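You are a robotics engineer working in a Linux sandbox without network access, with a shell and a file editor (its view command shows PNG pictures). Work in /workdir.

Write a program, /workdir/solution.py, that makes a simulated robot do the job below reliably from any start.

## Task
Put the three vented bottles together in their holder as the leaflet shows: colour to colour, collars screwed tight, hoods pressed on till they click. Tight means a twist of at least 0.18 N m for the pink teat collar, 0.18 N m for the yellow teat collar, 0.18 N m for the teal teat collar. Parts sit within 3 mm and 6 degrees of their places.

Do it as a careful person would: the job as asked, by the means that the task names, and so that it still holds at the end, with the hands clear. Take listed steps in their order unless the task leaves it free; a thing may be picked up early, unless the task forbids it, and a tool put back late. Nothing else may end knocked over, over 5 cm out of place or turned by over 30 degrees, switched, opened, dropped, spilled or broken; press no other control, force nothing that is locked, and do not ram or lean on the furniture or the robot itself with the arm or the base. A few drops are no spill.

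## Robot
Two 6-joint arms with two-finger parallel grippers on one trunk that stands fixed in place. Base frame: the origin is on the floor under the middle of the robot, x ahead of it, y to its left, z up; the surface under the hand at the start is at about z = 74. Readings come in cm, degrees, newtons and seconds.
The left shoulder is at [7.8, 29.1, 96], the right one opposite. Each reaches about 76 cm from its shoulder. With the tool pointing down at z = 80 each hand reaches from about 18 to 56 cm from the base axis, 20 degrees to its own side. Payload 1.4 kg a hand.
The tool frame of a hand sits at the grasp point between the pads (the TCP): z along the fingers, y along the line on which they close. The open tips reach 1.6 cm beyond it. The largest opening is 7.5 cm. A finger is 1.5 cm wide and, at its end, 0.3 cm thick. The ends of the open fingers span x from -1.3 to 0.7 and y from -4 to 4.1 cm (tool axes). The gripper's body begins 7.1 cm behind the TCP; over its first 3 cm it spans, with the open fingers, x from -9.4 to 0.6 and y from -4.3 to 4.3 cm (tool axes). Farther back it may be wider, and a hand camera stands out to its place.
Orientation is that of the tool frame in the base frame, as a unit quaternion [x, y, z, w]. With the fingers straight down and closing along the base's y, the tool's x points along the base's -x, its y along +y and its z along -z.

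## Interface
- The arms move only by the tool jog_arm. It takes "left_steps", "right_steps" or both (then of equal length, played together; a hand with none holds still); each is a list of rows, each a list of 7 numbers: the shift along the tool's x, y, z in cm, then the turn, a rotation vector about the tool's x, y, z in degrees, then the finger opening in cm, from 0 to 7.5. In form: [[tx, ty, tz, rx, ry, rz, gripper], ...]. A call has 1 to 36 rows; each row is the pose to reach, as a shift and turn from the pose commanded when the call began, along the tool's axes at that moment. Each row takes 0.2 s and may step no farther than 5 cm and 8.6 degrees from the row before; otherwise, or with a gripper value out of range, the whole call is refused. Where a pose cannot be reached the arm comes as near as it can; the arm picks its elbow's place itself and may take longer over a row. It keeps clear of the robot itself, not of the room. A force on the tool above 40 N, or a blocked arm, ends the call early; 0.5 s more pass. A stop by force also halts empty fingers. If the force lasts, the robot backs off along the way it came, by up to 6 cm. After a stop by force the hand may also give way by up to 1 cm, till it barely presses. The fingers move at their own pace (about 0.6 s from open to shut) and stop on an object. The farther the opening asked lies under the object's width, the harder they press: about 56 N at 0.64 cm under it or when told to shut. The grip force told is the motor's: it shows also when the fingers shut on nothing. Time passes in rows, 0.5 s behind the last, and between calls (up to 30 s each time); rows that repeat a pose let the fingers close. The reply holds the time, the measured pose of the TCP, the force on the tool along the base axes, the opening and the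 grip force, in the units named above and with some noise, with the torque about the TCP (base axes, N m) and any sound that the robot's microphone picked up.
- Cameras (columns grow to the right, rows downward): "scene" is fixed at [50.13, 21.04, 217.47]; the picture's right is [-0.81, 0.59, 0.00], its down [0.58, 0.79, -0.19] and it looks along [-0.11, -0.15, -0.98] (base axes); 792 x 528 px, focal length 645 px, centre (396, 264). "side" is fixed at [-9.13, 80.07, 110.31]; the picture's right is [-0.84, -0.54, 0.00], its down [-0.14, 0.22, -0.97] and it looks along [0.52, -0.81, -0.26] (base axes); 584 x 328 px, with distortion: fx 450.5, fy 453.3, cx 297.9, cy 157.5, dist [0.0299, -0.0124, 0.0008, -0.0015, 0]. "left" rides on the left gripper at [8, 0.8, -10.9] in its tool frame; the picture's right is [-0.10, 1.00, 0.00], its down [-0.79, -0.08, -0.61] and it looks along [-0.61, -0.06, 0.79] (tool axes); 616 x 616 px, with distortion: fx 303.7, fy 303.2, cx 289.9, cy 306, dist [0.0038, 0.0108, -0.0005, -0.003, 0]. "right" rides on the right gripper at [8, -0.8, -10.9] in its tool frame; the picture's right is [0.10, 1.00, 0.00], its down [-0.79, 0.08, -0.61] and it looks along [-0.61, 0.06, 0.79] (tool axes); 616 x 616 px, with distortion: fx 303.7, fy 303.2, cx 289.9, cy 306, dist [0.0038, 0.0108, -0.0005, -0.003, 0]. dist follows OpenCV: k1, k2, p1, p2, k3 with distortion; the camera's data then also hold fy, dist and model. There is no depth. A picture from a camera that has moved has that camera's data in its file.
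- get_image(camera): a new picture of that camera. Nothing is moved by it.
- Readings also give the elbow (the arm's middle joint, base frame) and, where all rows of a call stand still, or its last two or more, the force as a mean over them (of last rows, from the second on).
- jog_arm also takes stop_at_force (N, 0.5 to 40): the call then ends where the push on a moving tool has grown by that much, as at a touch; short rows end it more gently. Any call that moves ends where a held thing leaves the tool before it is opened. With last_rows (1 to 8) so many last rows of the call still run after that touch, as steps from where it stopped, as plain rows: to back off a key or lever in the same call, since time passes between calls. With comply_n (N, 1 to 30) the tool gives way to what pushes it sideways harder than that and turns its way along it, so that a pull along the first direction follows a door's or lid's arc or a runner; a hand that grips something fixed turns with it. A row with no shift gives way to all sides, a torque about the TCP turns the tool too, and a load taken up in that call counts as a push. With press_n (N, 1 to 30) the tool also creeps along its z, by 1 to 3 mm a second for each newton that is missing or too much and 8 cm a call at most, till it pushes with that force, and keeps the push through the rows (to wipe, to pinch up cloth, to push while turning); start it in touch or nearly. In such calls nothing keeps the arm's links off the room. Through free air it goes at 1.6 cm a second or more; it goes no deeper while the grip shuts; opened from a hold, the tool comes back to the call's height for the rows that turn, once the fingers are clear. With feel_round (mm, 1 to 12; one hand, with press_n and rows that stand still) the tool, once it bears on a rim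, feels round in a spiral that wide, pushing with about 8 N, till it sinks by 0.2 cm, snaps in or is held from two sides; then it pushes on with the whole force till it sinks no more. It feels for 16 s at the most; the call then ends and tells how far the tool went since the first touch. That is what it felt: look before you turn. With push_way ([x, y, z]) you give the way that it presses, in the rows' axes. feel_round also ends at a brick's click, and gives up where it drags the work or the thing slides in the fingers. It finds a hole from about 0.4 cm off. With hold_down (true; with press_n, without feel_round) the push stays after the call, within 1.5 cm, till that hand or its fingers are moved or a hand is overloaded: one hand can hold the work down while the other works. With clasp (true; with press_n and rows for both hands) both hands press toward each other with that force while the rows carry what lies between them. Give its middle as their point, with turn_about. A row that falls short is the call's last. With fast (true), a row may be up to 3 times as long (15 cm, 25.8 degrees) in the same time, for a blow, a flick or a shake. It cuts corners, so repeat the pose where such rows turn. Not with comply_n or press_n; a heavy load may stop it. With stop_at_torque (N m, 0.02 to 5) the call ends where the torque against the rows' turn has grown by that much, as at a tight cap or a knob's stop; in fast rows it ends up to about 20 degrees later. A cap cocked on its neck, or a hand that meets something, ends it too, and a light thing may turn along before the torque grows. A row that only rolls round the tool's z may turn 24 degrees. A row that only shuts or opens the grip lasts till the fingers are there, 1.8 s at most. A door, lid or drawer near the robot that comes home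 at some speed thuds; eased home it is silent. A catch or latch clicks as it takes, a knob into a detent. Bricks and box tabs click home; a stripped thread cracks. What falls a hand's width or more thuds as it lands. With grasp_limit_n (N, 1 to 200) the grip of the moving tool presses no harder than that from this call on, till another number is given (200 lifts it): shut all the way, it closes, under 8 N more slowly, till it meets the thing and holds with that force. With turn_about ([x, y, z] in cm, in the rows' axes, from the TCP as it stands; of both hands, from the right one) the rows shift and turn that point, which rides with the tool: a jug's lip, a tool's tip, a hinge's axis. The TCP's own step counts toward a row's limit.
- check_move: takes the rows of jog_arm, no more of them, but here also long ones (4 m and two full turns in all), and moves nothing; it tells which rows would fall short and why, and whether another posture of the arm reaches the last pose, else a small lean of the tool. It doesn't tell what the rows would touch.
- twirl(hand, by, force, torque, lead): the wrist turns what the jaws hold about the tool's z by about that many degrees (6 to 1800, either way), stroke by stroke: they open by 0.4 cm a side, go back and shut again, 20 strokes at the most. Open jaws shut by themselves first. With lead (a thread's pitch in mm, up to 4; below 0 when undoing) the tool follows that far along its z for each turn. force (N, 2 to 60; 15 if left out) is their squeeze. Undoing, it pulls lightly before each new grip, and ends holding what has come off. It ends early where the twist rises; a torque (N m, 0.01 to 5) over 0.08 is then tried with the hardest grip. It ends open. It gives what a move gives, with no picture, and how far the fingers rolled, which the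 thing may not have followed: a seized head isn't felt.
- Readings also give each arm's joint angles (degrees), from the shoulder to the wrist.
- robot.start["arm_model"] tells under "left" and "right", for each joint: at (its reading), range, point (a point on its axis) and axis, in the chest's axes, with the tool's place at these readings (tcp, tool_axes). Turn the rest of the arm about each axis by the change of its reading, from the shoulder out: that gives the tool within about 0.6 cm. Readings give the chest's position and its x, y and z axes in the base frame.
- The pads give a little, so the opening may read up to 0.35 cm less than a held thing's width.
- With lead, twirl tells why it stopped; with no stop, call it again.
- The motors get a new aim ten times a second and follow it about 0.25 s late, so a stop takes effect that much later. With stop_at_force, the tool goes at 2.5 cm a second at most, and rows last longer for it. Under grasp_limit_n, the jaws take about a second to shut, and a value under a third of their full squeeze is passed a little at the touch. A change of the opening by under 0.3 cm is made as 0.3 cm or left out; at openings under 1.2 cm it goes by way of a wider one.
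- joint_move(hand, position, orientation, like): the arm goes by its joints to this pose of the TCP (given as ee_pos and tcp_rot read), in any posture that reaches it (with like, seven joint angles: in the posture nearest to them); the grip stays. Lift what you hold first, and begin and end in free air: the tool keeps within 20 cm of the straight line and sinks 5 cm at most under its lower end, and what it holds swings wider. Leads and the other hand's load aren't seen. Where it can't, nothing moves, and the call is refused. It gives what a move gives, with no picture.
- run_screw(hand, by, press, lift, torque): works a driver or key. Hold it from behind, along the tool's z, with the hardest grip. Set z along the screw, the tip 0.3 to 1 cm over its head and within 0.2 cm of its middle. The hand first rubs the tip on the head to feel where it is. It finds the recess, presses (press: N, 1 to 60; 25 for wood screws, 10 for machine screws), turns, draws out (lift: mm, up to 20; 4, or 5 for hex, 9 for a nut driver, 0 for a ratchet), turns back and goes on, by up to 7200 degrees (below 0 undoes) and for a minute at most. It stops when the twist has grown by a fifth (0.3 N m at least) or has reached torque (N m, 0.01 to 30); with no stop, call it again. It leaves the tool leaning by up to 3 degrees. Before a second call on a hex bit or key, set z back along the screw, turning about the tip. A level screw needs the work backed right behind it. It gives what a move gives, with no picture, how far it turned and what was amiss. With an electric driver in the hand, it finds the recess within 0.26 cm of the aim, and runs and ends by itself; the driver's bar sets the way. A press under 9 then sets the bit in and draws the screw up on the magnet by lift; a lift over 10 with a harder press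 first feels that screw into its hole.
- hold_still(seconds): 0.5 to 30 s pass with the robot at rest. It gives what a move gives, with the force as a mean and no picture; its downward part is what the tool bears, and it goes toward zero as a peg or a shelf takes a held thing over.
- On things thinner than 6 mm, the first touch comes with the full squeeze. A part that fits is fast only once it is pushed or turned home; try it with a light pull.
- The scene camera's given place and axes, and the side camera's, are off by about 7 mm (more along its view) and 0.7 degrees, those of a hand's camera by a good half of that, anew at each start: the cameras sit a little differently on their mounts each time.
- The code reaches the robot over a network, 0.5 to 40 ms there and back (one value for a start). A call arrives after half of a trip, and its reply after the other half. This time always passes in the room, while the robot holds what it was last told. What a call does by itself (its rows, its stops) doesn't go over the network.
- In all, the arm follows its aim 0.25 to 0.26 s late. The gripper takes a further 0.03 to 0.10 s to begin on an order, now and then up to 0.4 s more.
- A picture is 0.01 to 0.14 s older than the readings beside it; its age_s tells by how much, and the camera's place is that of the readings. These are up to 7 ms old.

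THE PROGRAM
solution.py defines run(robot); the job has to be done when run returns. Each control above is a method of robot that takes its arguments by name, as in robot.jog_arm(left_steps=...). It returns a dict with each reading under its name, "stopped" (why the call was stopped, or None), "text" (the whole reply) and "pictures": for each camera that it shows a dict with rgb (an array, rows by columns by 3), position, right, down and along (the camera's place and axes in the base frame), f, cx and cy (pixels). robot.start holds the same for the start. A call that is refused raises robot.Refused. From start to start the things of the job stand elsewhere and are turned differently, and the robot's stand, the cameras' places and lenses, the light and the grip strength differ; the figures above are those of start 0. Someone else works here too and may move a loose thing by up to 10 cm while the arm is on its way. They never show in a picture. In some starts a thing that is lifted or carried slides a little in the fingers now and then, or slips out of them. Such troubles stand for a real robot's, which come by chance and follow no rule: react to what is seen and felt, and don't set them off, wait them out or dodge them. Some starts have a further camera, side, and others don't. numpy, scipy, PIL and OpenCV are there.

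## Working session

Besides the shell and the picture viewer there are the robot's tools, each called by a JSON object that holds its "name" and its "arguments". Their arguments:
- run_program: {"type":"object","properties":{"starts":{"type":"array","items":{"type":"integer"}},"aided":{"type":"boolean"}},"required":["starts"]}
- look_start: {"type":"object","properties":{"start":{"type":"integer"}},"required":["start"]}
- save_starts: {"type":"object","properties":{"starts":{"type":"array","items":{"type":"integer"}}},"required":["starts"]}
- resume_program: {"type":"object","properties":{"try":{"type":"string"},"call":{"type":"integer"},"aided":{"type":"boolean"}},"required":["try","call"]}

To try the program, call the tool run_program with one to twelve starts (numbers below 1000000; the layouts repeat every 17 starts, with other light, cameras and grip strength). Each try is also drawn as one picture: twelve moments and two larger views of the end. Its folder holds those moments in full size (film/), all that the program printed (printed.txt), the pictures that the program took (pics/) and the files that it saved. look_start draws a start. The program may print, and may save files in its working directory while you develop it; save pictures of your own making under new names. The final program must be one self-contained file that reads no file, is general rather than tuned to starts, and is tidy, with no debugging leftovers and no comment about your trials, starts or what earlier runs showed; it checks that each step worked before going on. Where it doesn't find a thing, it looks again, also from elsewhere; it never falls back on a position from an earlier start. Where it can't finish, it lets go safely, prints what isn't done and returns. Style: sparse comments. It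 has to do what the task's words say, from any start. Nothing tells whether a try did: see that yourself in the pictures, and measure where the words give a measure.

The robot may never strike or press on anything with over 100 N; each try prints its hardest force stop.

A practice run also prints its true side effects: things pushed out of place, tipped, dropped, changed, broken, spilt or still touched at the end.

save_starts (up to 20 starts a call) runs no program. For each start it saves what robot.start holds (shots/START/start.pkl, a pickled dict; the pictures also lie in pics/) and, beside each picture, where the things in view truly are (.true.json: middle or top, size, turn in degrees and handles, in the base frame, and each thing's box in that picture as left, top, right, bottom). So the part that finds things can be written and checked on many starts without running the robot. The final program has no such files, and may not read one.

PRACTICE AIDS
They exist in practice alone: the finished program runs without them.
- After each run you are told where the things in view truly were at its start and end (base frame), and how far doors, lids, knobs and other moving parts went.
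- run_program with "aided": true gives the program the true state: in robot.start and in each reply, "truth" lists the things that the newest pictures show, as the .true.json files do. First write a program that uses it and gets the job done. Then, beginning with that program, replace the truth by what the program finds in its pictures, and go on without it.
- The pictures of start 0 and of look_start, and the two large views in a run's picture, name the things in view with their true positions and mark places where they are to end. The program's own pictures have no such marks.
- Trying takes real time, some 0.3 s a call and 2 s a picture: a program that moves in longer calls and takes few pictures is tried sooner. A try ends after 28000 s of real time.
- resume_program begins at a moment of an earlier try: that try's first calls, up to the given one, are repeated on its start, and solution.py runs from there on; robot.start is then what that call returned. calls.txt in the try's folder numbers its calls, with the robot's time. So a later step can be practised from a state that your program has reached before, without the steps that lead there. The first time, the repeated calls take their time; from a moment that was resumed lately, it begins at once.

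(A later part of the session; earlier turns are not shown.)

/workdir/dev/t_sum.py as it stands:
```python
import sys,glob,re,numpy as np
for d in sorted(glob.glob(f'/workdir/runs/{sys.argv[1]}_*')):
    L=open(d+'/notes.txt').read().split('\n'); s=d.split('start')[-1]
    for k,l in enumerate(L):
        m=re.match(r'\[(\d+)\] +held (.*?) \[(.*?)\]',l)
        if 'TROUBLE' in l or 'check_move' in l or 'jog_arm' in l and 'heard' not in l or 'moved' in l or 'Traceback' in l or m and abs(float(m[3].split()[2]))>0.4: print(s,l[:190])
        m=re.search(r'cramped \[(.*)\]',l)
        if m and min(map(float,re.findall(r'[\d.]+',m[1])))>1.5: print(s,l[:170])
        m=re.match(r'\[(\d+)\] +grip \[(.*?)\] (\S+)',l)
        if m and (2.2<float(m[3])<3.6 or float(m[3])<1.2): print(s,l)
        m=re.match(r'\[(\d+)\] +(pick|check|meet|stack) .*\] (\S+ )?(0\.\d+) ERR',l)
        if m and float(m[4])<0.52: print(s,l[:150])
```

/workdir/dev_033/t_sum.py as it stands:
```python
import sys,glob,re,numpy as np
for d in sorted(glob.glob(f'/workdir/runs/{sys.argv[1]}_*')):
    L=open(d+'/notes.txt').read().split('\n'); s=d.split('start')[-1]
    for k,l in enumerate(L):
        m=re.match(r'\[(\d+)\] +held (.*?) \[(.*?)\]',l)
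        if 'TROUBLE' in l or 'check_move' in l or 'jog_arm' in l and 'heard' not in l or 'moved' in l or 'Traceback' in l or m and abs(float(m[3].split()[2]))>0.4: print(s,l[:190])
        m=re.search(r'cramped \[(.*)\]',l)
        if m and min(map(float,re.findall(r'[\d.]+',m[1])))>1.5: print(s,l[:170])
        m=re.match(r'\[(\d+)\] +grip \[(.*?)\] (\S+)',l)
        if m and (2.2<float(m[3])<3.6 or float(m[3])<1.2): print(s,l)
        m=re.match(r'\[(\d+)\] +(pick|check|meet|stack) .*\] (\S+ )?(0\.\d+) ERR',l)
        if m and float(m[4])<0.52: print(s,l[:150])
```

{"name": "run_program", "arguments": {"starts": [96,99,100,101,102,103,104,105,106,107,108,111], "aided": true}}

```text
start 96: the program ran to its end; ended at 1000 s after 624 calls; force stops 0; side effects: none; picture: runs/039_start96/film.png
truly, at the start (base frame, cm): bottle holder middle [37.4, 3.8, 75.8], turned -101.0 degrees; pink vented bottle middle [43.2, 35.8, 79.2], turned -133.0 degrees; vent tube middle [53.1, 38.7, 80.2], turned -78.0 degrees; yellow vented bottle middle [35.5, 21.0, 79.2], turned -81.0 degrees; vent tube middle [54.3, 33.3, 80.2], turned -78.0 degrees; teal vented bottle middle [29.6, 40.6, 79.2], turned -86.0 degrees; vent tube middle [55.5, 27.9, 80.2], turned -78.0 degrees; pink teat collar middle [41.8, -25.5, 76.6], turned -11.0 degrees; pink bottle hood middle [40.9, -15.4, 76.3], turned -5.0 degrees; yellow teat collar middle [26.4, -15.1, 76.6], turned 31.0 degrees; yellow bottle hood middle [48.9, -34.5, 76.3], turned -16.0 degrees; teal teat collar middle [22.6, -22.8, 76.6], turned 0.0 degrees; teal bottle hood middle [60.8, -13.8, 76.3], turned 13.0 degrees; drying stand middle [54.3, 33.3, 78.8], turned -78.0 degrees
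truly, at the end (base frame, cm): bottle holder middle [37.4, 3.8, 75.8], turned -101.0 degrees; pink vented bottle middle [38.9, 11.7, 80.3], turned 104.0 degrees; vent tube middle [38.9, 11.7, 82.0], turned -172.0 degrees; yellow vented bottle middle [37.3, 3.8, 80.3], turned 174.0 degrees; vent tube middle [36.0, -4.0, 82.0], turned -90.0 degrees; teal vented bottle middle [35.9, -4.1, 80.3], turned -168.0 degrees; vent tube middle [37.3, 3.8, 82.0], turned -180.0 degrees; pink teat collar middle [38.9, 11.7, 86.9], turned 85.0 degrees; pink bottle hood middle [38.9, 11.7, 88.0], turned -3.0 degrees; yellow teat collar middle [37.3, 3.8, 86.9], turned 62.0 degrees; yellow bottle hood middle [37.3, 3.8, 88.0], turned 27.0 degrees; teal teat collar middle [22.6, -22.8, 76.6], turned 0.0 degrees; teal bottle hood middle [60.8, -13.8, 76.3], turned 13.0 degrees; drying stand middle [54.2, 33.4, 78.8], turned -79.0 degrees
A step went wrong: the right hand stopped short: out of reach.
A step went wrong: the right hand stopped short: out of reach.
A step went wrong: the right hand stopped short: out of reach.
A step went wrong: the right hand stopped short: out of reach.
A step went wrong: the right hand stopped short: out of reach.
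A step went wrong: the pink hood does not sit in its place.
A step went wrong: the pink hood does not sit in its place.
Not done: the teal collar is not in its place; the teal hood is not in its place.

start 99: the program ran to its end; ended at 1129 s after 651 calls; force stops 0; side effects: none; picture: runs/039_start99/film.png
truly, at the start (base frame, cm): bottle holder middle [38.7, 3.3, 75.8], turned -110.0 degrees; pink vented bottle middle [37.4, 35.3, 79.2], turned -127.0 degrees; vent tube middle [59.8, 38.9, 80.2], turned -118.0 degrees; yellow vented bottle middle [36.0, 21.0, 79.2], turned -93.0 degrees; vent tube middle [57.2, 34.1, 80.2], turned -118.0 degrees; teal vented bottle middle [28.7, 35.9, 79.2], turned -71.0 degrees; vent tube middle [54.6, 29.2, 80.2], turned -118.0 degrees; pink teat collar middle [26.7, -35.1, 76.6], turned 5.0 degrees; pink bottle hood middle [46.7, -14.1, 76.3], turned 33.0 degrees; yellow teat collar middle [36.4, -15.8, 76.6], turned 7.0 degrees; yellow bottle hood middle [33.6, -31.5, 76.3], turned -12.0 degrees; teal teat collar middle [24.0, -22.8, 76.6], turned 31.0 degrees; teal bottle hood middle [42.8, -23.3, 76.3], turned -24.0 degrees; drying stand middle [57.2, 34.1, 78.8], turned -118.0 degrees; leaflet middle [68.4, -1.1, 87.3], turned -98.0 degrees
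truly, at the end (base frame, cm): bottle holder middle [38.7, 3.3, 75.8], turned -110.0 degrees; pink vented bottle middle [41.4, 10.8, 80.3], turned 79.0 degrees; vent tube middle [41.4, 10.7, 82.0], turned 128.0 degrees; yellow vented bottle middle [38.6, 3.3, 80.3], turned 138.0 degrees; vent tube middle [38.6, 3.4, 82.0], turned 115.0 degrees; teal vented bottle middle [35.9, -4.2, 80.3], turned -111.0 degrees; vent tube middle [36.0, -4.2, 82.0], turned 144.0 degrees; pink teat collar middle [41.4, 10.8, 86.9], turned 19.0 degrees; pink bottle hood middle [41.4, 10.8, 88.0], turned 50.0 degrees; yellow teat collar middle [38.6, 3.3, 86.9], turned 26.0 degrees; yellow bottle hood middle [38.6, 3.3, 88.0], turned 27.0 degrees; teal teat collar middle [35.9, -4.2, 86.9], turned 70.0 degrees; teal bottle hood middle [35.9, -4.2, 88.0], turned -3.0 degrees; drying stand middle [57.0, 34.2, 78.8], turned -118.0 degrees
All three bottles are put together.

start 100: the program ran to its end; ended at 1112 s after 647 calls; force stops 0; side effects: none; picture: runs/039_start100/film.png
truly, at the start (base frame, cm): bottle holder middle [43.5, 0.2, 75.8], turned -62.0 degrees; pink vented bottle middle [39.7, 37.2, 79.2], turned -96.0 degrees; vent tube middle [49.2, 38.5, 80.2], turned -93.0 degrees; yellow vented bottle middle [38.5, 22.5, 79.2], turned -117.0 degrees; vent tube middle [48.9, 33.1, 80.2], turned -93.0 degrees; teal vented bottle middle [25.5, 27.8, 79.2], turned -41.0 degrees; vent tube middle [48.6, 27.6, 80.2], turned -93.0 degrees; pink teat collar middle [32.3, -34.2, 76.6], turned 21.0 degrees; pink bottle hood middle [51.8, -16.8, 76.3], turned 5.0 degrees; yellow teat collar middle [28.9, -14.5, 76.6], turned -18.0 degrees; yellow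 bottle hood middle [49.5, -32.3, 76.3], turned -27.0 degrees; teal teat collar middle [32.6, -22.0, 76.6], turned -2.0 degrees; teal bottle hood middle [61.1, -22.7, 76.3], turned 22.0 degrees; drying stand middle [48.9, 33.1, 78.8], turned -93.0 degrees
truly, at the end (base frame, cm): bottle holder middle [43.4, 0.1, 75.8], turned -62.0 degrees; pink vented bottle middle [39.6, 7.1, 80.3], turned -147.0 degrees; vent tube middle [43.3, 0.0, 82.0], turned 141.0 degrees; yellow vented bottle middle [43.3, 0.1, 80.3], turned 133.0 degrees; vent tube middle [47.2, -6.9, 82.0], turned 171.0 degrees; teal vented bottle middle [47.3, -6.9, 80.3], turned -87.0 degrees; vent tube middle [39.6, 7.1, 82.0], turned -129.0 degrees; pink teat collar middle [39.6, 7.1, 86.9], turned -161.0 degrees; pink bottle hood middle [39.6, 7.1, 88.0], turned 57.0 degrees; yellow teat collar middle [43.3, 0.1, 86.9], turned 5.0 degrees; yellow bottle hood middle [43.3, 0.1, 88.0], turned 55.0 degrees; teal teat collar middle [47.3, -6.9, 86.9], turned 93.0 degrees; teal bottle hood middle [47.3, -6.9, 88.0], turned 83.0 degrees; drying stand middle [49.0, 33.2, 78.8], turned -93.0 degrees
All three bottles are put together.

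start 101: the program ran to its end; ended at 1086 s after 646 calls; force stops 0; side effects: none; picture: runs/039_start101/film.png
truly, at the start (base frame, cm): bottle holder middle [39.5, 1.0, 75.8], turned -93.0 degrees; pink vented bottle middle [40.1, 25.7, 79.2], turned -84.0 degrees; vent tube middle [52.4, 36.6, 80.2], turned -97.0 degrees; yellow vented bottle middle [30.3, 21.3, 79.2], turned -56.0 degrees; vent tube middle [51.8, 31.1, 80.2], turned -97.0 degrees; teal vented bottle middle [36.8, 35.3, 79.2], turned -67.0 degrees; vent tube middle [51.1, 25.7, 80.2], turned -97.0 degrees; pink teat collar middle [33.6, -33.2, 76.6], turned 30.0 degrees; pink bottle hood middle [52.9, -17.7, 76.3], turned 28.0 degrees; yellow teat collar middle [24.3, -14.1, 76.6], turned -14.0 degrees; yellow bottle hood middle [52.4, -34.3, 76.3], turned 23.0 degrees; teal teat collar middle [37.2, -20.0, 76.6], turned 17.0 degrees; teal bottle hood middle [49.3, -27.0, 76.3], turned 11.0 degrees; drying stand middle [51.8, 31.1, 78.8], turned -97.0 degrees
truly, at the end (base frame, cm): bottle holder middle [39.4, 1.0, 75.8], turned -93.0 degrees; pink vented bottle middle [39.8, 9.1, 80.3], turned -176.0 degrees; vent tube middle [39.8, 9.0, 82.0], turned 177.0 degrees; yellow vented bottle middle [39.5, 1.0, 80.3], turned -81.0 degrees; vent tube middle [39.2, -6.9, 82.0], turned 170.0 degrees; teal vented bottle middle [39.1, -6.9, 80.3], turned -120.0 degrees; vent tube middle [39.6, 1.1, 82.0], turned -139.0 degrees; pink teat collar middle [39.8, 9.1, 86.9], turned 158.0 degrees; pink bottle hood middle [39.8, 9.1, 88.0], turned 64.0 degrees; yellow teat collar middle [39.5, 1.0, 86.9], turned 45.0 degrees; yellow bottle hood middle [39.5, 1.0,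 88.0], turned 112.0 degrees; teal teat collar middle [39.1, -6.9, 86.9], turned 166.0 degrees; teal bottle hood middle [39.1, -6.9, 88.0], turned 53.0 degrees; drying stand middle [51.7, 31.3, 78.8], turned -96.0 degrees
All three bottles are put together.

start 102: the program ran to its end; ended at 1094 s after 625 calls; force stops 0; side effects: none; picture: runs/039_start102/film.png
truly, at the start (base frame, cm): bottle holder middle [43.8, 3.2, 75.8], turned -118.0 degrees; pink vented bottle middle [38.4, 27.5, 79.2], turned -104.0 degrees; vent tube middle [47.6, 40.5, 80.2], turned -91.0 degrees; yellow vented bottle middle [26.8, 21.9, 79.2], turned -70.0 degrees; vent tube middle [47.6, 35.0, 80.2], turned -91.0 degrees; teal vented bottle middle [25.9, 36.5, 79.2], turned -63.0 degrees; vent tube middle [47.5, 29.5, 80.2], turned -91.0 degrees; pink teat collar middle [22.6, -25.9, 76.6], turned -4.0 degrees; pink bottle hood middle [42.6, -14.4, 76.3], turned -16.0 degrees; yellow teat collar middle [31.8, -15.1, 76.6], turned 30.0 degrees; yellow bottle hood middle [50.1, -35.3, 76.3], turned -37.0 degrees; teal teat collar middle [31.9, -26.9, 76.6], turned -22.0 degrees; teal bottle hood middle [52.9, -21.4, 76.3], turned 18.0 degrees; drying stand middle [47.6, 35.0, 78.8], turned -91.0 degrees; leaflet middle [68.9, 6.5, 87.3], turned -86.0 degrees
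truly, at the end (base frame, cm): bottle holder middle [43.8, 3.2, 75.8], turned -118.0 degrees; pink vented bottle middle [47.7, 10.2, 80.3], turned -172.0 degrees; vent tube middle [47.7, 10.2, 82.0], turned -130.0 degrees; yellow vented bottle middle [43.7, 3.2, 80.3], turned -178.0 degrees; vent tube middle [40.0, -4.0, 82.0], turned 126.0 degrees; teal vented bottle middle [40.0, -4.0, 80.3], turned 151.0 degrees; vent tube middle [43.7, 3.2, 82.0], turned 148.0 degrees; pink teat collar middle [47.6, 10.2, 86.9], turned 68.0 degrees; pink bottle hood middle [47.6, 10.2, 88.0], turned -24.0 degrees; yellow teat collar middle [43.7, 3.2, 86.9], turned 60.0 degrees; yellow bottle hood middle [43.7, 3.2, 88.0], turned 3.0 degrees; teal teat collar middle [40.0, -4.0, 86.9], turned 57.0 degrees; teal bottle hood middle [40.0, -4.0, 88.0], turned 38.0 degrees; drying stand middle [47.4, 35.1, 78.8], turned -90.0 degrees
All three bottles are put together.

start 103: the program ran to its end; ended at 1101 s after 651 calls; force stops 0; side effects: none; picture: runs/039_start103/film.png
truly, at the start (base frame, cm): bottle holder middle [46.0, 2.3, 75.8], turned -94.0 degrees; pink vented bottle middle [37.4, 34.7, 79.2], turned -112.0 degrees; vent tube middle [48.8, 31.6, 80.2], turned -84.0 degrees; yellow vented bottle middle [30.7, 26.6, 79.2], turned -94.0 degrees; vent tube middle [49.4, 26.2, 80.2], turned -84.0 degrees; teal vented bottle middle [25.0, 38.0, 79.2], turned -89.0 degrees; vent tube middle [50.0, 20.7, 80.2], turned -84.0 degrees; pink teat collar middle [36.6, -38.4, 76.6], turned -9.0 degrees; pink bottle hood middle [43.9, -16.9, 76.3], turned 6.0 degrees; yellow teat collar middle [34.0, -15.3, 76.6], turned 37.0 degrees; yellow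 bottle hood middle [37.7, -25.0, 76.3], turned 1.0 degrees; teal teat collar middle [25.9, -23.0, 76.6], turned 19.0 degrees; teal bottle hood middle [54.7, -24.1, 76.3], turned 11.0 degrees; drying stand middle [49.4, 26.2, 78.8], turned -84.0 degrees
truly, at the end (base frame, cm): bottle holder middle [46.0, 2.3, 75.8], turned -94.0 degrees; pink vented bottle middle [46.5, 10.2, 80.3], turned 107.0 degrees; vent tube middle [46.5, 10.2, 82.0], turned -176.0 degrees; yellow vented bottle middle [45.9, 2.2, 80.3], turned -131.0 degrees; vent tube middle [45.9, 2.2, 82.0], turned -145.0 degrees; teal vented bottle middle [45.6, -5.7, 80.3], turned 150.0 degrees; vent tube middle [45.5, -5.6, 82.0], turned -172.0 degrees; pink teat collar middle [46.5, 10.2, 86.9], turned 94.0 degrees; pink bottle hood middle [46.5, 10.2, 88.0], turned 43.0 degrees; yellow teat collar middle [45.9, 2.2, 86.9], turned -169.0 degrees; yellow bottle hood middle [45.9, 2.2, 88.0], turned 42.0 degrees; teal teat collar middle [45.6, -5.7, 86.9], turned 109.0 degrees; teal bottle hood middle [45.6, -5.7, 88.0], turned 49.0 degrees; drying stand middle [49.1, 26.3, 78.8], turned -84.0 degrees
All three bottles are put together.

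start 104: the program ran to its end; ended at 1119 s after 648 calls; force stops 0; side effects: none; picture: runs/039_start104/film.png
truly, at the start (base frame, cm): bottle holder middle [44.4, 5.9, 75.8], turned -76.0 degrees; pink vented bottle middle [41.4, 35.0, 79.2], turned -113.0 degrees; vent tube middle [53.6, 40.9, 80.2], turned -73.0 degrees; yellow vented bottle middle [25.2, 20.0, 79.2], turned -104.0 degrees; vent tube middle [55.3, 35.7, 80.2], turned -73.0 degrees; teal vented bottle middle [29.4, 36.7, 79.2], turned -63.0 degrees; vent tube middle [56.9, 30.4, 80.2], turned -73.0 degrees; pink teat collar middle [33.8, -33.4, 76.6], turned 26.0 degrees; pink bottle hood middle [51.9, -17.3, 76.3], turned 33.0 degrees; yellow teat collar middle [25.4, -10.2, 76.6], turned 37.0 degrees; yellow bottle hood middle [43.3, -36.2, 76.3], turned -32.0 degrees; teal teat collar middle [34.9, -19.4, 76.6], turned 39.0 degrees; teal bottle hood middle [49.8, -24.8, 76.3], turned 4.0 degrees; drying stand middle [55.3, 35.7, 78.8], turned -73.0 degrees
truly, at the end (base frame, cm): bottle holder middle [44.4, 5.9, 75.8], turned -76.0 degrees; pink vented bottle middle [42.4, 13.7, 80.3], turned 161.0 degrees; vent tube middle [44.3, 5.8, 82.0], turned -134.0 degrees; yellow vented bottle middle [44.4, 5.9, 80.3], turned -123.0 degrees; vent tube middle [42.4, 13.6, 82.0], turned -137.0 degrees; teal vented bottle middle [46.2, -2.0, 80.3], turned -123.0 degrees; vent tube middle [46.3, -2.0, 82.0], turned -58.0 degrees; pink teat collar middle [42.4, 13.7, 86.9], turned 174.0 degrees; pink bottle hood middle [42.4, 13.7, 88.0], turned 48.0 degrees; yellow teat collar middle [44.4, 5.9, 86.9], turned 103.0 degrees; yellow bottle hood middle [44.4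, 5.9, 88.0], turned 50.0 degrees; teal teat collar middle [46.2, -2.0, 86.9], turned -150.0 degrees; teal bottle hood middle [46.2, -2.0, 88.0], turned 52.0 degrees; drying stand middle [55.3, 35.7, 78.8], turned -73.0 degrees
All three bottles are put together.

start 105: the program ran to its end; ended at 1061 s after 627 calls; force stops 0; side effects: none; picture: runs/039_start105/film.png
truly, at the start (base frame, cm): bottle holder middle [36.6, 3.5, 75.8], turned -98.0 degrees; pink vented bottle middle [41.1, 34.8, 79.2], turned -149.0 degrees; vent tube middle [50.3, 32.3, 80.2], turned -83.0 degrees; yellow vented bottle middle [23.4, 20.4, 79.2], turned -84.0 degrees; vent tube middle [51.0, 26.9, 80.2], turned -83.0 degrees; teal vented bottle middle [29.5, 33.8, 79.2], turned -59.0 degrees; vent tube middle [51.7, 21.4, 80.2], turned -83.0 degrees; pink teat collar middle [29.7, -30.4, 76.6], turned 6.0 degrees; pink bottle hood middle [53.2, -10.3, 76.3], turned -33.0 degrees; yellow teat collar middle [36.1, -15.7, 76.6], turned -29.0 degrees; yellow bottle hood middle [49.7, -34.0, 76.3], turned 16.0 degrees; teal teat collar middle [24.6, -17.5, 76.6], turned 14.0 degrees; teal bottle hood middle [60.9, -24.0, 76.3], turned -19.0 degrees; drying stand middle [51.0, 26.9, 78.8], turned -83.0 degrees
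truly, at the end (base frame, cm): bottle holder middle [36.6, 3.5, 75.8], turned -98.0 degrees; pink vented bottle middle [37.7, 11.5, 80.3], turned 88.0 degrees; vent tube middle [35.3, -4.4, 82.0], turned -112.0 degrees; yellow vented bottle middle [36.5, 3.6, 80.3], turned -121.0 degrees; vent tube middle [37.8, 11.4, 82.0], turned -165.0 degrees; teal vented bottle middle [35.3, -4.4, 80.3], turned -141.0 degrees; vent tube middle [36.5, 3.5, 82.0], turned -137.0 degrees; pink teat collar middle [37.7, 11.5, 86.9], turned 67.0 degrees; pink bottle hood middle [37.7, 11.5, 88.0], turned -13.0 degrees; yellow teat collar middle [36.5, 3.6, 86.9], turned 81.0 degrees; yellow bottle hood middle [36.5, 3.6, 88.0], turned 61.0 degrees; teal teat collar middle [35.3, -4.4, 86.9], turned 90.0 degrees; teal bottle hood middle [35.3, -4.4, 88.0], turned 15.0 degrees; drying stand middle [50.9, 27.0, 78.8], turned -83.0 degrees
All three bottles are put together.

start 106: the program ran to its end; ended at 1864 s after 1178 calls; force stops 0; side effects: none; picture: runs/039_start106/film.png
truly, at the start (base frame, cm): bottle holder middle [46.0, 1.9, 75.8], turned -60.0 degrees; pink vented bottle middle [39.8, 20.4, 79.2], turned -75.0 degrees; vent tube middle [55.2, 36.4, 80.2], turned -105.0 degrees; yellow vented bottle middle [36.0, 28.1, 79.2], turned -82.0 degrees; vent tube middle [53.8, 31.1, 80.2], turned -105.0 degrees; teal vented bottle middle [28.3, 41.2, 79.2], turned -102.0 degrees; vent tube middle [52.3, 25.8, 80.2], turned -105.0 degrees; pink teat collar middle [31.4, -34.8, 76.6], turned 14.0 degrees; pink bottle hood middle [51.0, -18.3, 76.3], turned 9.0 degrees; yellow teat collar middle [29.1, -12.0, 76.6], turned -24.0 degrees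; yellow bottle hood middle [52.4, -36.1, 76.3], turned -13.0 degrees; teal teat collar middle [36.0, -19.6, 76.6], turned 7.0 degrees; teal bottle hood middle [59.3, -21.5, 76.3], turned -23.0 degrees; drying stand middle [53.8, 31.1, 78.8], turned -105.0 degrees
truly, at the end (base frame, cm): bottle holder middle [46.0, 1.9, 75.8], turned -60.0 degrees; pink vented bottle middle [52.9, 15.8, 76.4], turned 57.0 degrees; vent tube middle [45.9, 1.8, 82.0], turned -110.0 degrees; yellow vented bottle middle [45.9, 1.8, 80.3], turned -62.0 degrees; vent tube middle [50.0, -5.1, 82.0], turned 103.0 degrees; teal vented bottle middle [50.0, -5.1, 80.3], turned 113.0 degrees; vent tube middle [54.4, 14.8, 76.4], turned 57.0 degrees; pink teat collar middle [58.5, 12.2, 76.4], turned 57.0 degrees; pink bottle hood middle [51.0, -18.3, 76.3], turned 9.0 degrees; yellow teat collar middle [45.9, 1.8, 86.9], turned 129.0 degrees; yellow bottle hood middle [45.9, 1.8, 88.0], turned -8.0 degrees; teal teat collar middle [50.0, -5.1, 86.9], turned 122.0 degrees; teal bottle hood middle [50.0, -5.1, 88.0], turned 36.0 degrees; drying stand middle [53.7, 31.2, 78.8], turned -105.0 degrees
A step went wrong: the left hand stopped short: stopped in row 7 (left hand): the held thing left the tool; the commanded pose is now the measured one.
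A step went wrong: the pink bottle does not sit in its place.
A step went wrong: the pink bottle does not stay where it is seen.
A step went wrong: the pink bottle is nowhere to be seen.
A step went wrong: the pink bottle is nowhere to be seen.
A step went wrong: the pink bottle is nowhere to be seen.
A step went wrong: the pink bottle is nowhere to be seen.
Not done: the pink bottle is not in its place; the pink collar is not fastened; the pink hood is not in its place.

start 107: the program ran to its end; ended at 1093 s after 638 calls; force stops 0; side effects: none; picture: runs/039_start107/film.png
truly, at the start (base frame, cm): bottle holder middle [42.6, 4.7, 75.8], turned -97.0 degrees; pink vented bottle middle [36.6, 37.0, 79.2], turned -103.0 degrees; vent tube middle [48.6, 33.7, 80.2], turned -76.0 degrees; yellow vented bottle middle [25.0, 21.6, 79.2], turned -60.0 degrees; vent tube middle [50.0, 28.3, 80.2], turned -76.0 degrees; teal vented bottle middle [26.6, 35.7, 79.2], turned -59.0 degrees; vent tube middle [51.4, 23.0, 80.2], turned -76.0 degrees; pink teat collar middle [25.1, -35.2, 76.6], turned 37.0 degrees; pink bottle hood middle [54.4, -17.4, 76.3], turned 24.0 degrees; yellow teat collar middle [29.6, -13.3, 76.6], turned 7.0 degrees; yellow bottle hood middle [35.1, -29.3, 76.3], turned -1.0 degrees; teal teat collar middle [26.7, -21.7, 76.6], turned 5.0 degrees; teal bottle hood middle [54.8, -24.4, 76.3], turned 0.0 degrees; drying stand middle [50.0, 28.3, 78.8], turned -76.0 degrees; leaflet middle [70.3, 0.0, 87.3], turned -92.0 degrees
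truly, at the end (base frame, cm): bottle holder middle [42.6, 4.7, 75.8], turned -97.0 degrees; pink vented bottle middle [43.5, 12.7, 80.3], turned 124.0 degrees; vent tube middle [41.5, -3.3, 82.0], turned -108.0 degrees; yellow vented bottle middle [42.4, 4.7, 80.3], turned -116.0 degrees; vent tube middle [43.5, 12.6, 82.0], turned -164.0 degrees; teal vented bottle middle [41.6, -3.3, 80.3], turned -168.0 degrees; vent tube middle [42.4, 4.7, 82.0], turned -130.0 degrees; pink teat collar middle [43.5, 12.7, 86.9], turned -149.0 degrees; pink bottle hood middle [43.5, 12.7, 88.0], turned 110.0 degrees; yellow teat collar middle [42.4, 4.7, 86.9], turned 85.0 degrees; yellow bottle hood middle [42.4, 4.7, 88.0], turned 53.0 degrees; teal teat collar middle [41.6, -3.3, 86.9], turned 102.0 degrees; teal bottle hood middle [41.6, -3.3, 88.0], turned 40.0 degrees; drying stand middle [49.9, 28.4, 78.8], turned -76.0 degrees
All three bottles are put together.

start 108: the program ran to its end; ended at 1166 s after 694 calls; force stops 0; side effects: none; picture: runs/039_start108/film.png
truly, at the start (base frame, cm): bottle holder middle [41.8, 6.3, 75.8], turned -60.0 degrees; pink vented bottle middle [39.0, 26.1, 79.2], turned -108.0 degrees; vent tube middle [49.7, 42.9, 80.2], turned -86.0 degrees; yellow vented bottle middle [23.8, 22.7, 79.2], turned -69.0 degrees; vent tube middle [50.1, 37.5, 80.2], turned -86.0 degrees; teal vented bottle middle [25.6, 33.9, 79.2], turned -44.0 degrees; vent tube middle [50.6, 32.0, 80.2], turned -86.0 degrees; pink teat collar middle [31.8, -33.1, 76.6], turned 16.0 degrees; pink bottle hood middle [38.6, -13.4, 76.3], turned -12.0 degrees; yellow teat collar middle [29.9, -15.7, 76.6], turned -18.0 degrees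; yellow bottle hood middle [48.8, -32.4, 76.3], turned 30.0 degrees; teal teat collar middle [33.5, -23.8, 76.6], turned 37.0 degrees; teal bottle hood middle [46.8, -14.0, 76.3], turned -11.0 degrees; drying stand middle [50.1, 37.5, 78.8], turned -86.0 degrees
truly, at the end (base frame, cm): bottle holder middle [41.8, 6.3, 75.8], turned -60.0 degrees; pink vented bottle middle [37.8, 13.3, 80.3], turned -152.0 degrees; vent tube middle [37.8, 13.3, 82.0], turned -145.0 degrees; yellow vented bottle middle [41.7, 6.3, 80.3], turned -49.0 degrees; vent tube middle [41.8, 6.2, 82.0], turned -153.0 degrees; teal vented bottle middle [45.7, -0.7, 80.3], turned -104.0 degrees; vent tube middle [45.7, -0.8, 82.0], turned -118.0 degrees; pink teat collar middle [37.8, 13.3, 86.9], turned 157.0 degrees; pink bottle hood middle [37.8, 13.3, 88.0], turned 47.0 degrees; yellow teat collar middle [41.7, 6.3, 86.9], turned 77.0 degrees; yellow bottle hood middle [41.7, 6.3, 88.0], turned 111.0 degrees; teal teat collar middle [45.7, -0.7, 86.9], turned -119.0 degrees; teal bottle hood middle [45.7, -0.7, 88.0], turned 41.0 degrees; drying stand middle [49.7, 37.5, 78.8], turned -86.0 degrees
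All three bottles are put together.

start 111: the program ran to its end; ended at 1105 s after 654 calls; force stops 0; side effects: none; picture: runs/039_start111/film.png
truly, at the start (base frame, cm): bottle holder middle [39.5, 4.2, 75.8], turned -81.0 degrees; pink vented bottle middle [37.9, 37.9, 79.2], turned -99.0 degrees; vent tube middle [53.9, 41.4, 80.2], turned -99.0 degrees; yellow vented bottle middle [40.5, 29.8, 79.2], turned -101.0 degrees; vent tube middle [53.0, 36.0, 80.2], turned -99.0 degrees; teal vented bottle middle [28.1, 25.1, 79.2], turned -75.0 degrees; vent tube middle [52.2, 30.5, 80.2], turned -99.0 degrees; pink teat collar middle [24.5, -27.8, 76.6], turned -7.0 degrees; pink bottle hood middle [42.4, -14.2, 76.3], turned -4.0 degrees; yellow teat collar middle [25.0, -13.4, 76.6], turned 2.0 degrees; yellow bottle hood middle [32.0, -29.1, 76.3], turned -26.0 degrees; teal teat collar middle [22.5, -21.1, 76.6], turned -3.0 degrees; teal bottle hood middle [50.7, -17.5, 76.3], turned 9.0 degrees; drying stand middle [53.0, 36.0, 78.8], turned -99.0 degrees
truly, at the end (base frame, cm): bottle holder middle [39.5, 4.2, 75.8], turned -81.0 degrees; pink vented bottle middle [38.2, 12.2, 80.3], turned 174.0 degrees; vent tube middle [38.3, 12.2, 82.0], turned -168.0 degrees; yellow vented bottle middle [39.4, 4.3, 80.3], turned -152.0 degrees; vent tube middle [40.7, -3.7, 82.0], turned -176.0 degrees; teal vented bottle middle [40.6, -3.7, 80.3], turned -59.0 degrees; vent tube middle [39.3, 4.3, 82.0], turned -174.0 degrees; pink teat collar middle [38.2, 12.3, 86.9], turned 63.0 degrees; pink bottle hood middle [38.2, 12.3, 88.0], turned 35.0 degrees; yellow teat collar middle [39.4, 4.3, 86.9], turned 65.0 degrees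; yellow bottle hood middle [39.4, 4.3, 88.0], turned -36.0 degrees; teal teat collar middle [40.6, -3.7, 86.9], turned 110.0 degrees; teal bottle hood middle [40.6, -3.7, 88.0], turned 51.0 degrees; drying stand middle [52.6, 36.0, 78.8], turned -99.0 degrees
All three bottles are put together.
```

```bash
cd /workdir; python3 dev/t_sum.py 039 | head -200; wc -l dev/p*.py
```

```text
101 [421]    pick teal collar [-0.18 -0.2  -0.02] 0.15 ERR [-0.56  0.79 -0.05] tilt 0
102 [362]    meet [0.66 1.5  0.08] [-0.06 -0.05  1.  ] 0.5 ERR [0.45 1.32 0.68] tilt 1
102 [379]       held yellow bottle [-0.07  0.   -0.58] [-0.12 -0.24] [1.68, 1.59] ERR [ 0.14 -0.04 -0.07] tilt 1
103 [0] TROUBLE forced scout
103 [175] jog_arm stopped in row 2 (left hand): the held thing left the tool; the commanded pose is now the measured one
103 [230]       moved pink collar [ 6.16 -0.76  0.2 ] 0.87 ERR [-0.36 -0.64  0.17] tilt 0
103 [330]       moved pink hood [ 0.59 -2.81 -0.09] 0.9 ERR [ 0.09 -0.19 -0.09] tilt 0
104 [288]       way right [ 28. -40. 101.] cramped [(6.5), (9.9), (14.3), (19.5), (21.4), (23.0), (2.1)]
104 [387]       way right [ 28. -40. 101.] cramped [(4.0), (6.4), (9.9), (14.1), (15.6), (16.5), (1.6)]
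105 [367]    meet [0.61 1.52 0.85] [-0.03 -0.11  0.99] 0.49 ERR [0.57 0.74 0.88] tilt 0
105 [377]       way right [ 28. -40. 101.] cramped [(4.2), (6.8), (10.3), (14.8), (18.4), (21.4), (1.6)]
106 [0] TROUBLE forced scout
106 [245]       moved pink collar [-1.81 -6.65  0.37] 0.85 ERR [ 0.42 -0.09  0.34] tilt 0
106 [248]       moved pink collar [-0.97 -3.43  0.07] 0.9 ERR [ 0.15 -1.01  0.41] tilt 0
106 [299] jog_arm stopped in row 7 (left hand): the held thing left the tool; the commanded pose is now the measured one
106 [299] TROUBLE the left hand stopped short: stopped in row 7 (left hand): the held thing left the tool; the commanded pose is now the measured one
106 [309]    check pink bottle [-0.01  0.27  0.4 ] 5.49 0.17 ERR [ 3.2  -1.59 -2.2 ] tilt 0
106 [309] TROUBLE the pink bottle does not sit in its place
106 [312]    pick pink bottle [ 0.82 -0.07 -0.12] 0.16 ERR [ 3.6  -1.85 -0.4 ] tilt 0
106 [343]    pick pink bottle [ 0.21 -0.52 -0.42] 0.03 ERR [ 0.1   2.82 -2.17] tilt 0
106 [372]    pick pink bottle [-0.    0.01  0.04] 0.05 ERR [ 0.07 -3.86 -1.71] tilt 0
106 [402]    pick pink bottle [ 0.41 -0.1  -0.13] 0.03 ERR [ 0.    3.74 -1.88] tilt 0
106 [431]    pick pink bottle [-0.09  0.17  0.35] 0.08 ERR [ 0.28 -3.64 -1.4 ] tilt 0
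106 [431] TROUBLE the pink bottle does not stay where it is seen
106 [463]    pick pink bottle [-0.02  0.17 -0.09] 0.02 ERR [ 1.45  3.38 -1.84] tilt 0
106 [492]    pick pink bottle [ 0.13 -0.03 -0.05] 0.07 ERR [-0.18 -3.78 -1.8 ] tilt 0
106 [531]    pick pink bottle [-0.01  0.68  0.07] 0.04 ERR [-7.06  0.34  1.12] tilt 91
106 [599] TROUBLE the pink bottle is nowhere to be seen
106 [672] TROUBLE the pink bottle is nowhere to be seen
106 [745] TROUBLE the pink bottle is nowhere to be seen
106 [828] TROUBLE the pink bottle is nowhere to be seen
106 [971]       held yellow bottle [ 0.03  0.   -0.61] [ 0.86 -0.7 ] [1.46, 1.36] ERR [-0.09  0.08  0.09] tilt 1
107 [311]       moved yellow collar [ 3.26 -7.35  0.03] 0.83 ERR [ 0.18 -0.12  0.  ] tilt 0
108 [0] TROUBLE forced scout
108 [334]       way right [ 28. -40. 101.] cramped [(7.0), (10.6), (15.7), (21.0), (24.6), (26.5), (2.1)]
108 [422]    meet [0.82 1.74 0.93] [-0.05 -0.11  0.99] 0.51 ERR [0.51 1.02 0.94] tilt 0
108 [431]       way right [ 28. -40. 101.] cramped [(7.3), (11.1), (16.6), (20.3), (25.8), (28.2), (2.2)]
108 [660]       held teal hood [-0.28 -0.   -0.45] [-0.    0.11] [1.59, 1.49] ERR [ 0.13  0.05 -0.04] tilt 0
111 [0] TROUBLE forced scout
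111 [303]       way right [ 28. -40. 101.] cramped [(4.8), (7.6), (11.3), (16.1), (20.0), (23.2), (2.1)]
111 [383]    meet [0.74 1.55 0.92] [-0.02 -0.1   0.99] 0.44 ERR [0.67 1.11 0.85] tilt 1
111 [394]       way right [ 28. -40. 101.] cramped [(6.1), (9.7), (13.9), (17.8), (23.5), (26.9), (1.9)]
111 [559]       moved yellow hood [-4.6   5.27  0.04] 0.93 ERR [ 1.68 -2.2   0.04] tilt 0
111 [562]       moved yellow hood [-1.7   2.01 -0.03] 0.93 ERR [ 0.03 -0.18  0.01] tilt 0
96 [418] jog_arm right hand out of reach, approached as far as the arm can: row 1 (row 1: the arm would meet the robot's body; short by 0.3 cm and 0.0 degrees)
96 [418] TROUBLE the right hand stopped short: out of reach
96 [431] jog_arm right hand out of reach, approached as far as the arm can: row 1 (row 1: the arm would meet the robot's body; short by 0.6 cm and 0.0 degrees)
96 [431] TROUBLE the right hand stopped short: out of reach
96 [444] jog_arm right hand out of reach, approached as far as the arm can: row 2 (row 2: the arm would meet the robot's body; short by 1.0 cm and 0.0 degrees)
96 [444] TROUBLE the right hand stopped short: out of reach
96 [456] jog_arm right hand out of reach, approached as far as the arm can: row 3 (row 3: the arm would meet the robot's body; short by 0.3 cm and 0.0 degrees)
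96 [456] TROUBLE the right hand stopped short: out of reach
96 [469] jog_arm right hand out of reach, approached as far as the arm can: row 1 (row 1: the arm would meet the robot's body; short by 0.6 cm and 0.0 degrees)
96 [469] TROUBLE the right hand stopped short: out of reach
96 [503] TROUBLE the pink hood does not sit in its place
96 [556] TROUBLE the pink hood does not sit in its place
   58 dev/p1_geom.py
  141 dev/p2_view.py
   89 dev/p3_holder.py
  212 dev/p4_arm.py
  175 dev/p5_rig.py
  296 dev/p6_parts.py
  374 dev/p7_scene.py
  426 dev/p8_job.py
   48 dev/pfit.py
 1819 total
```

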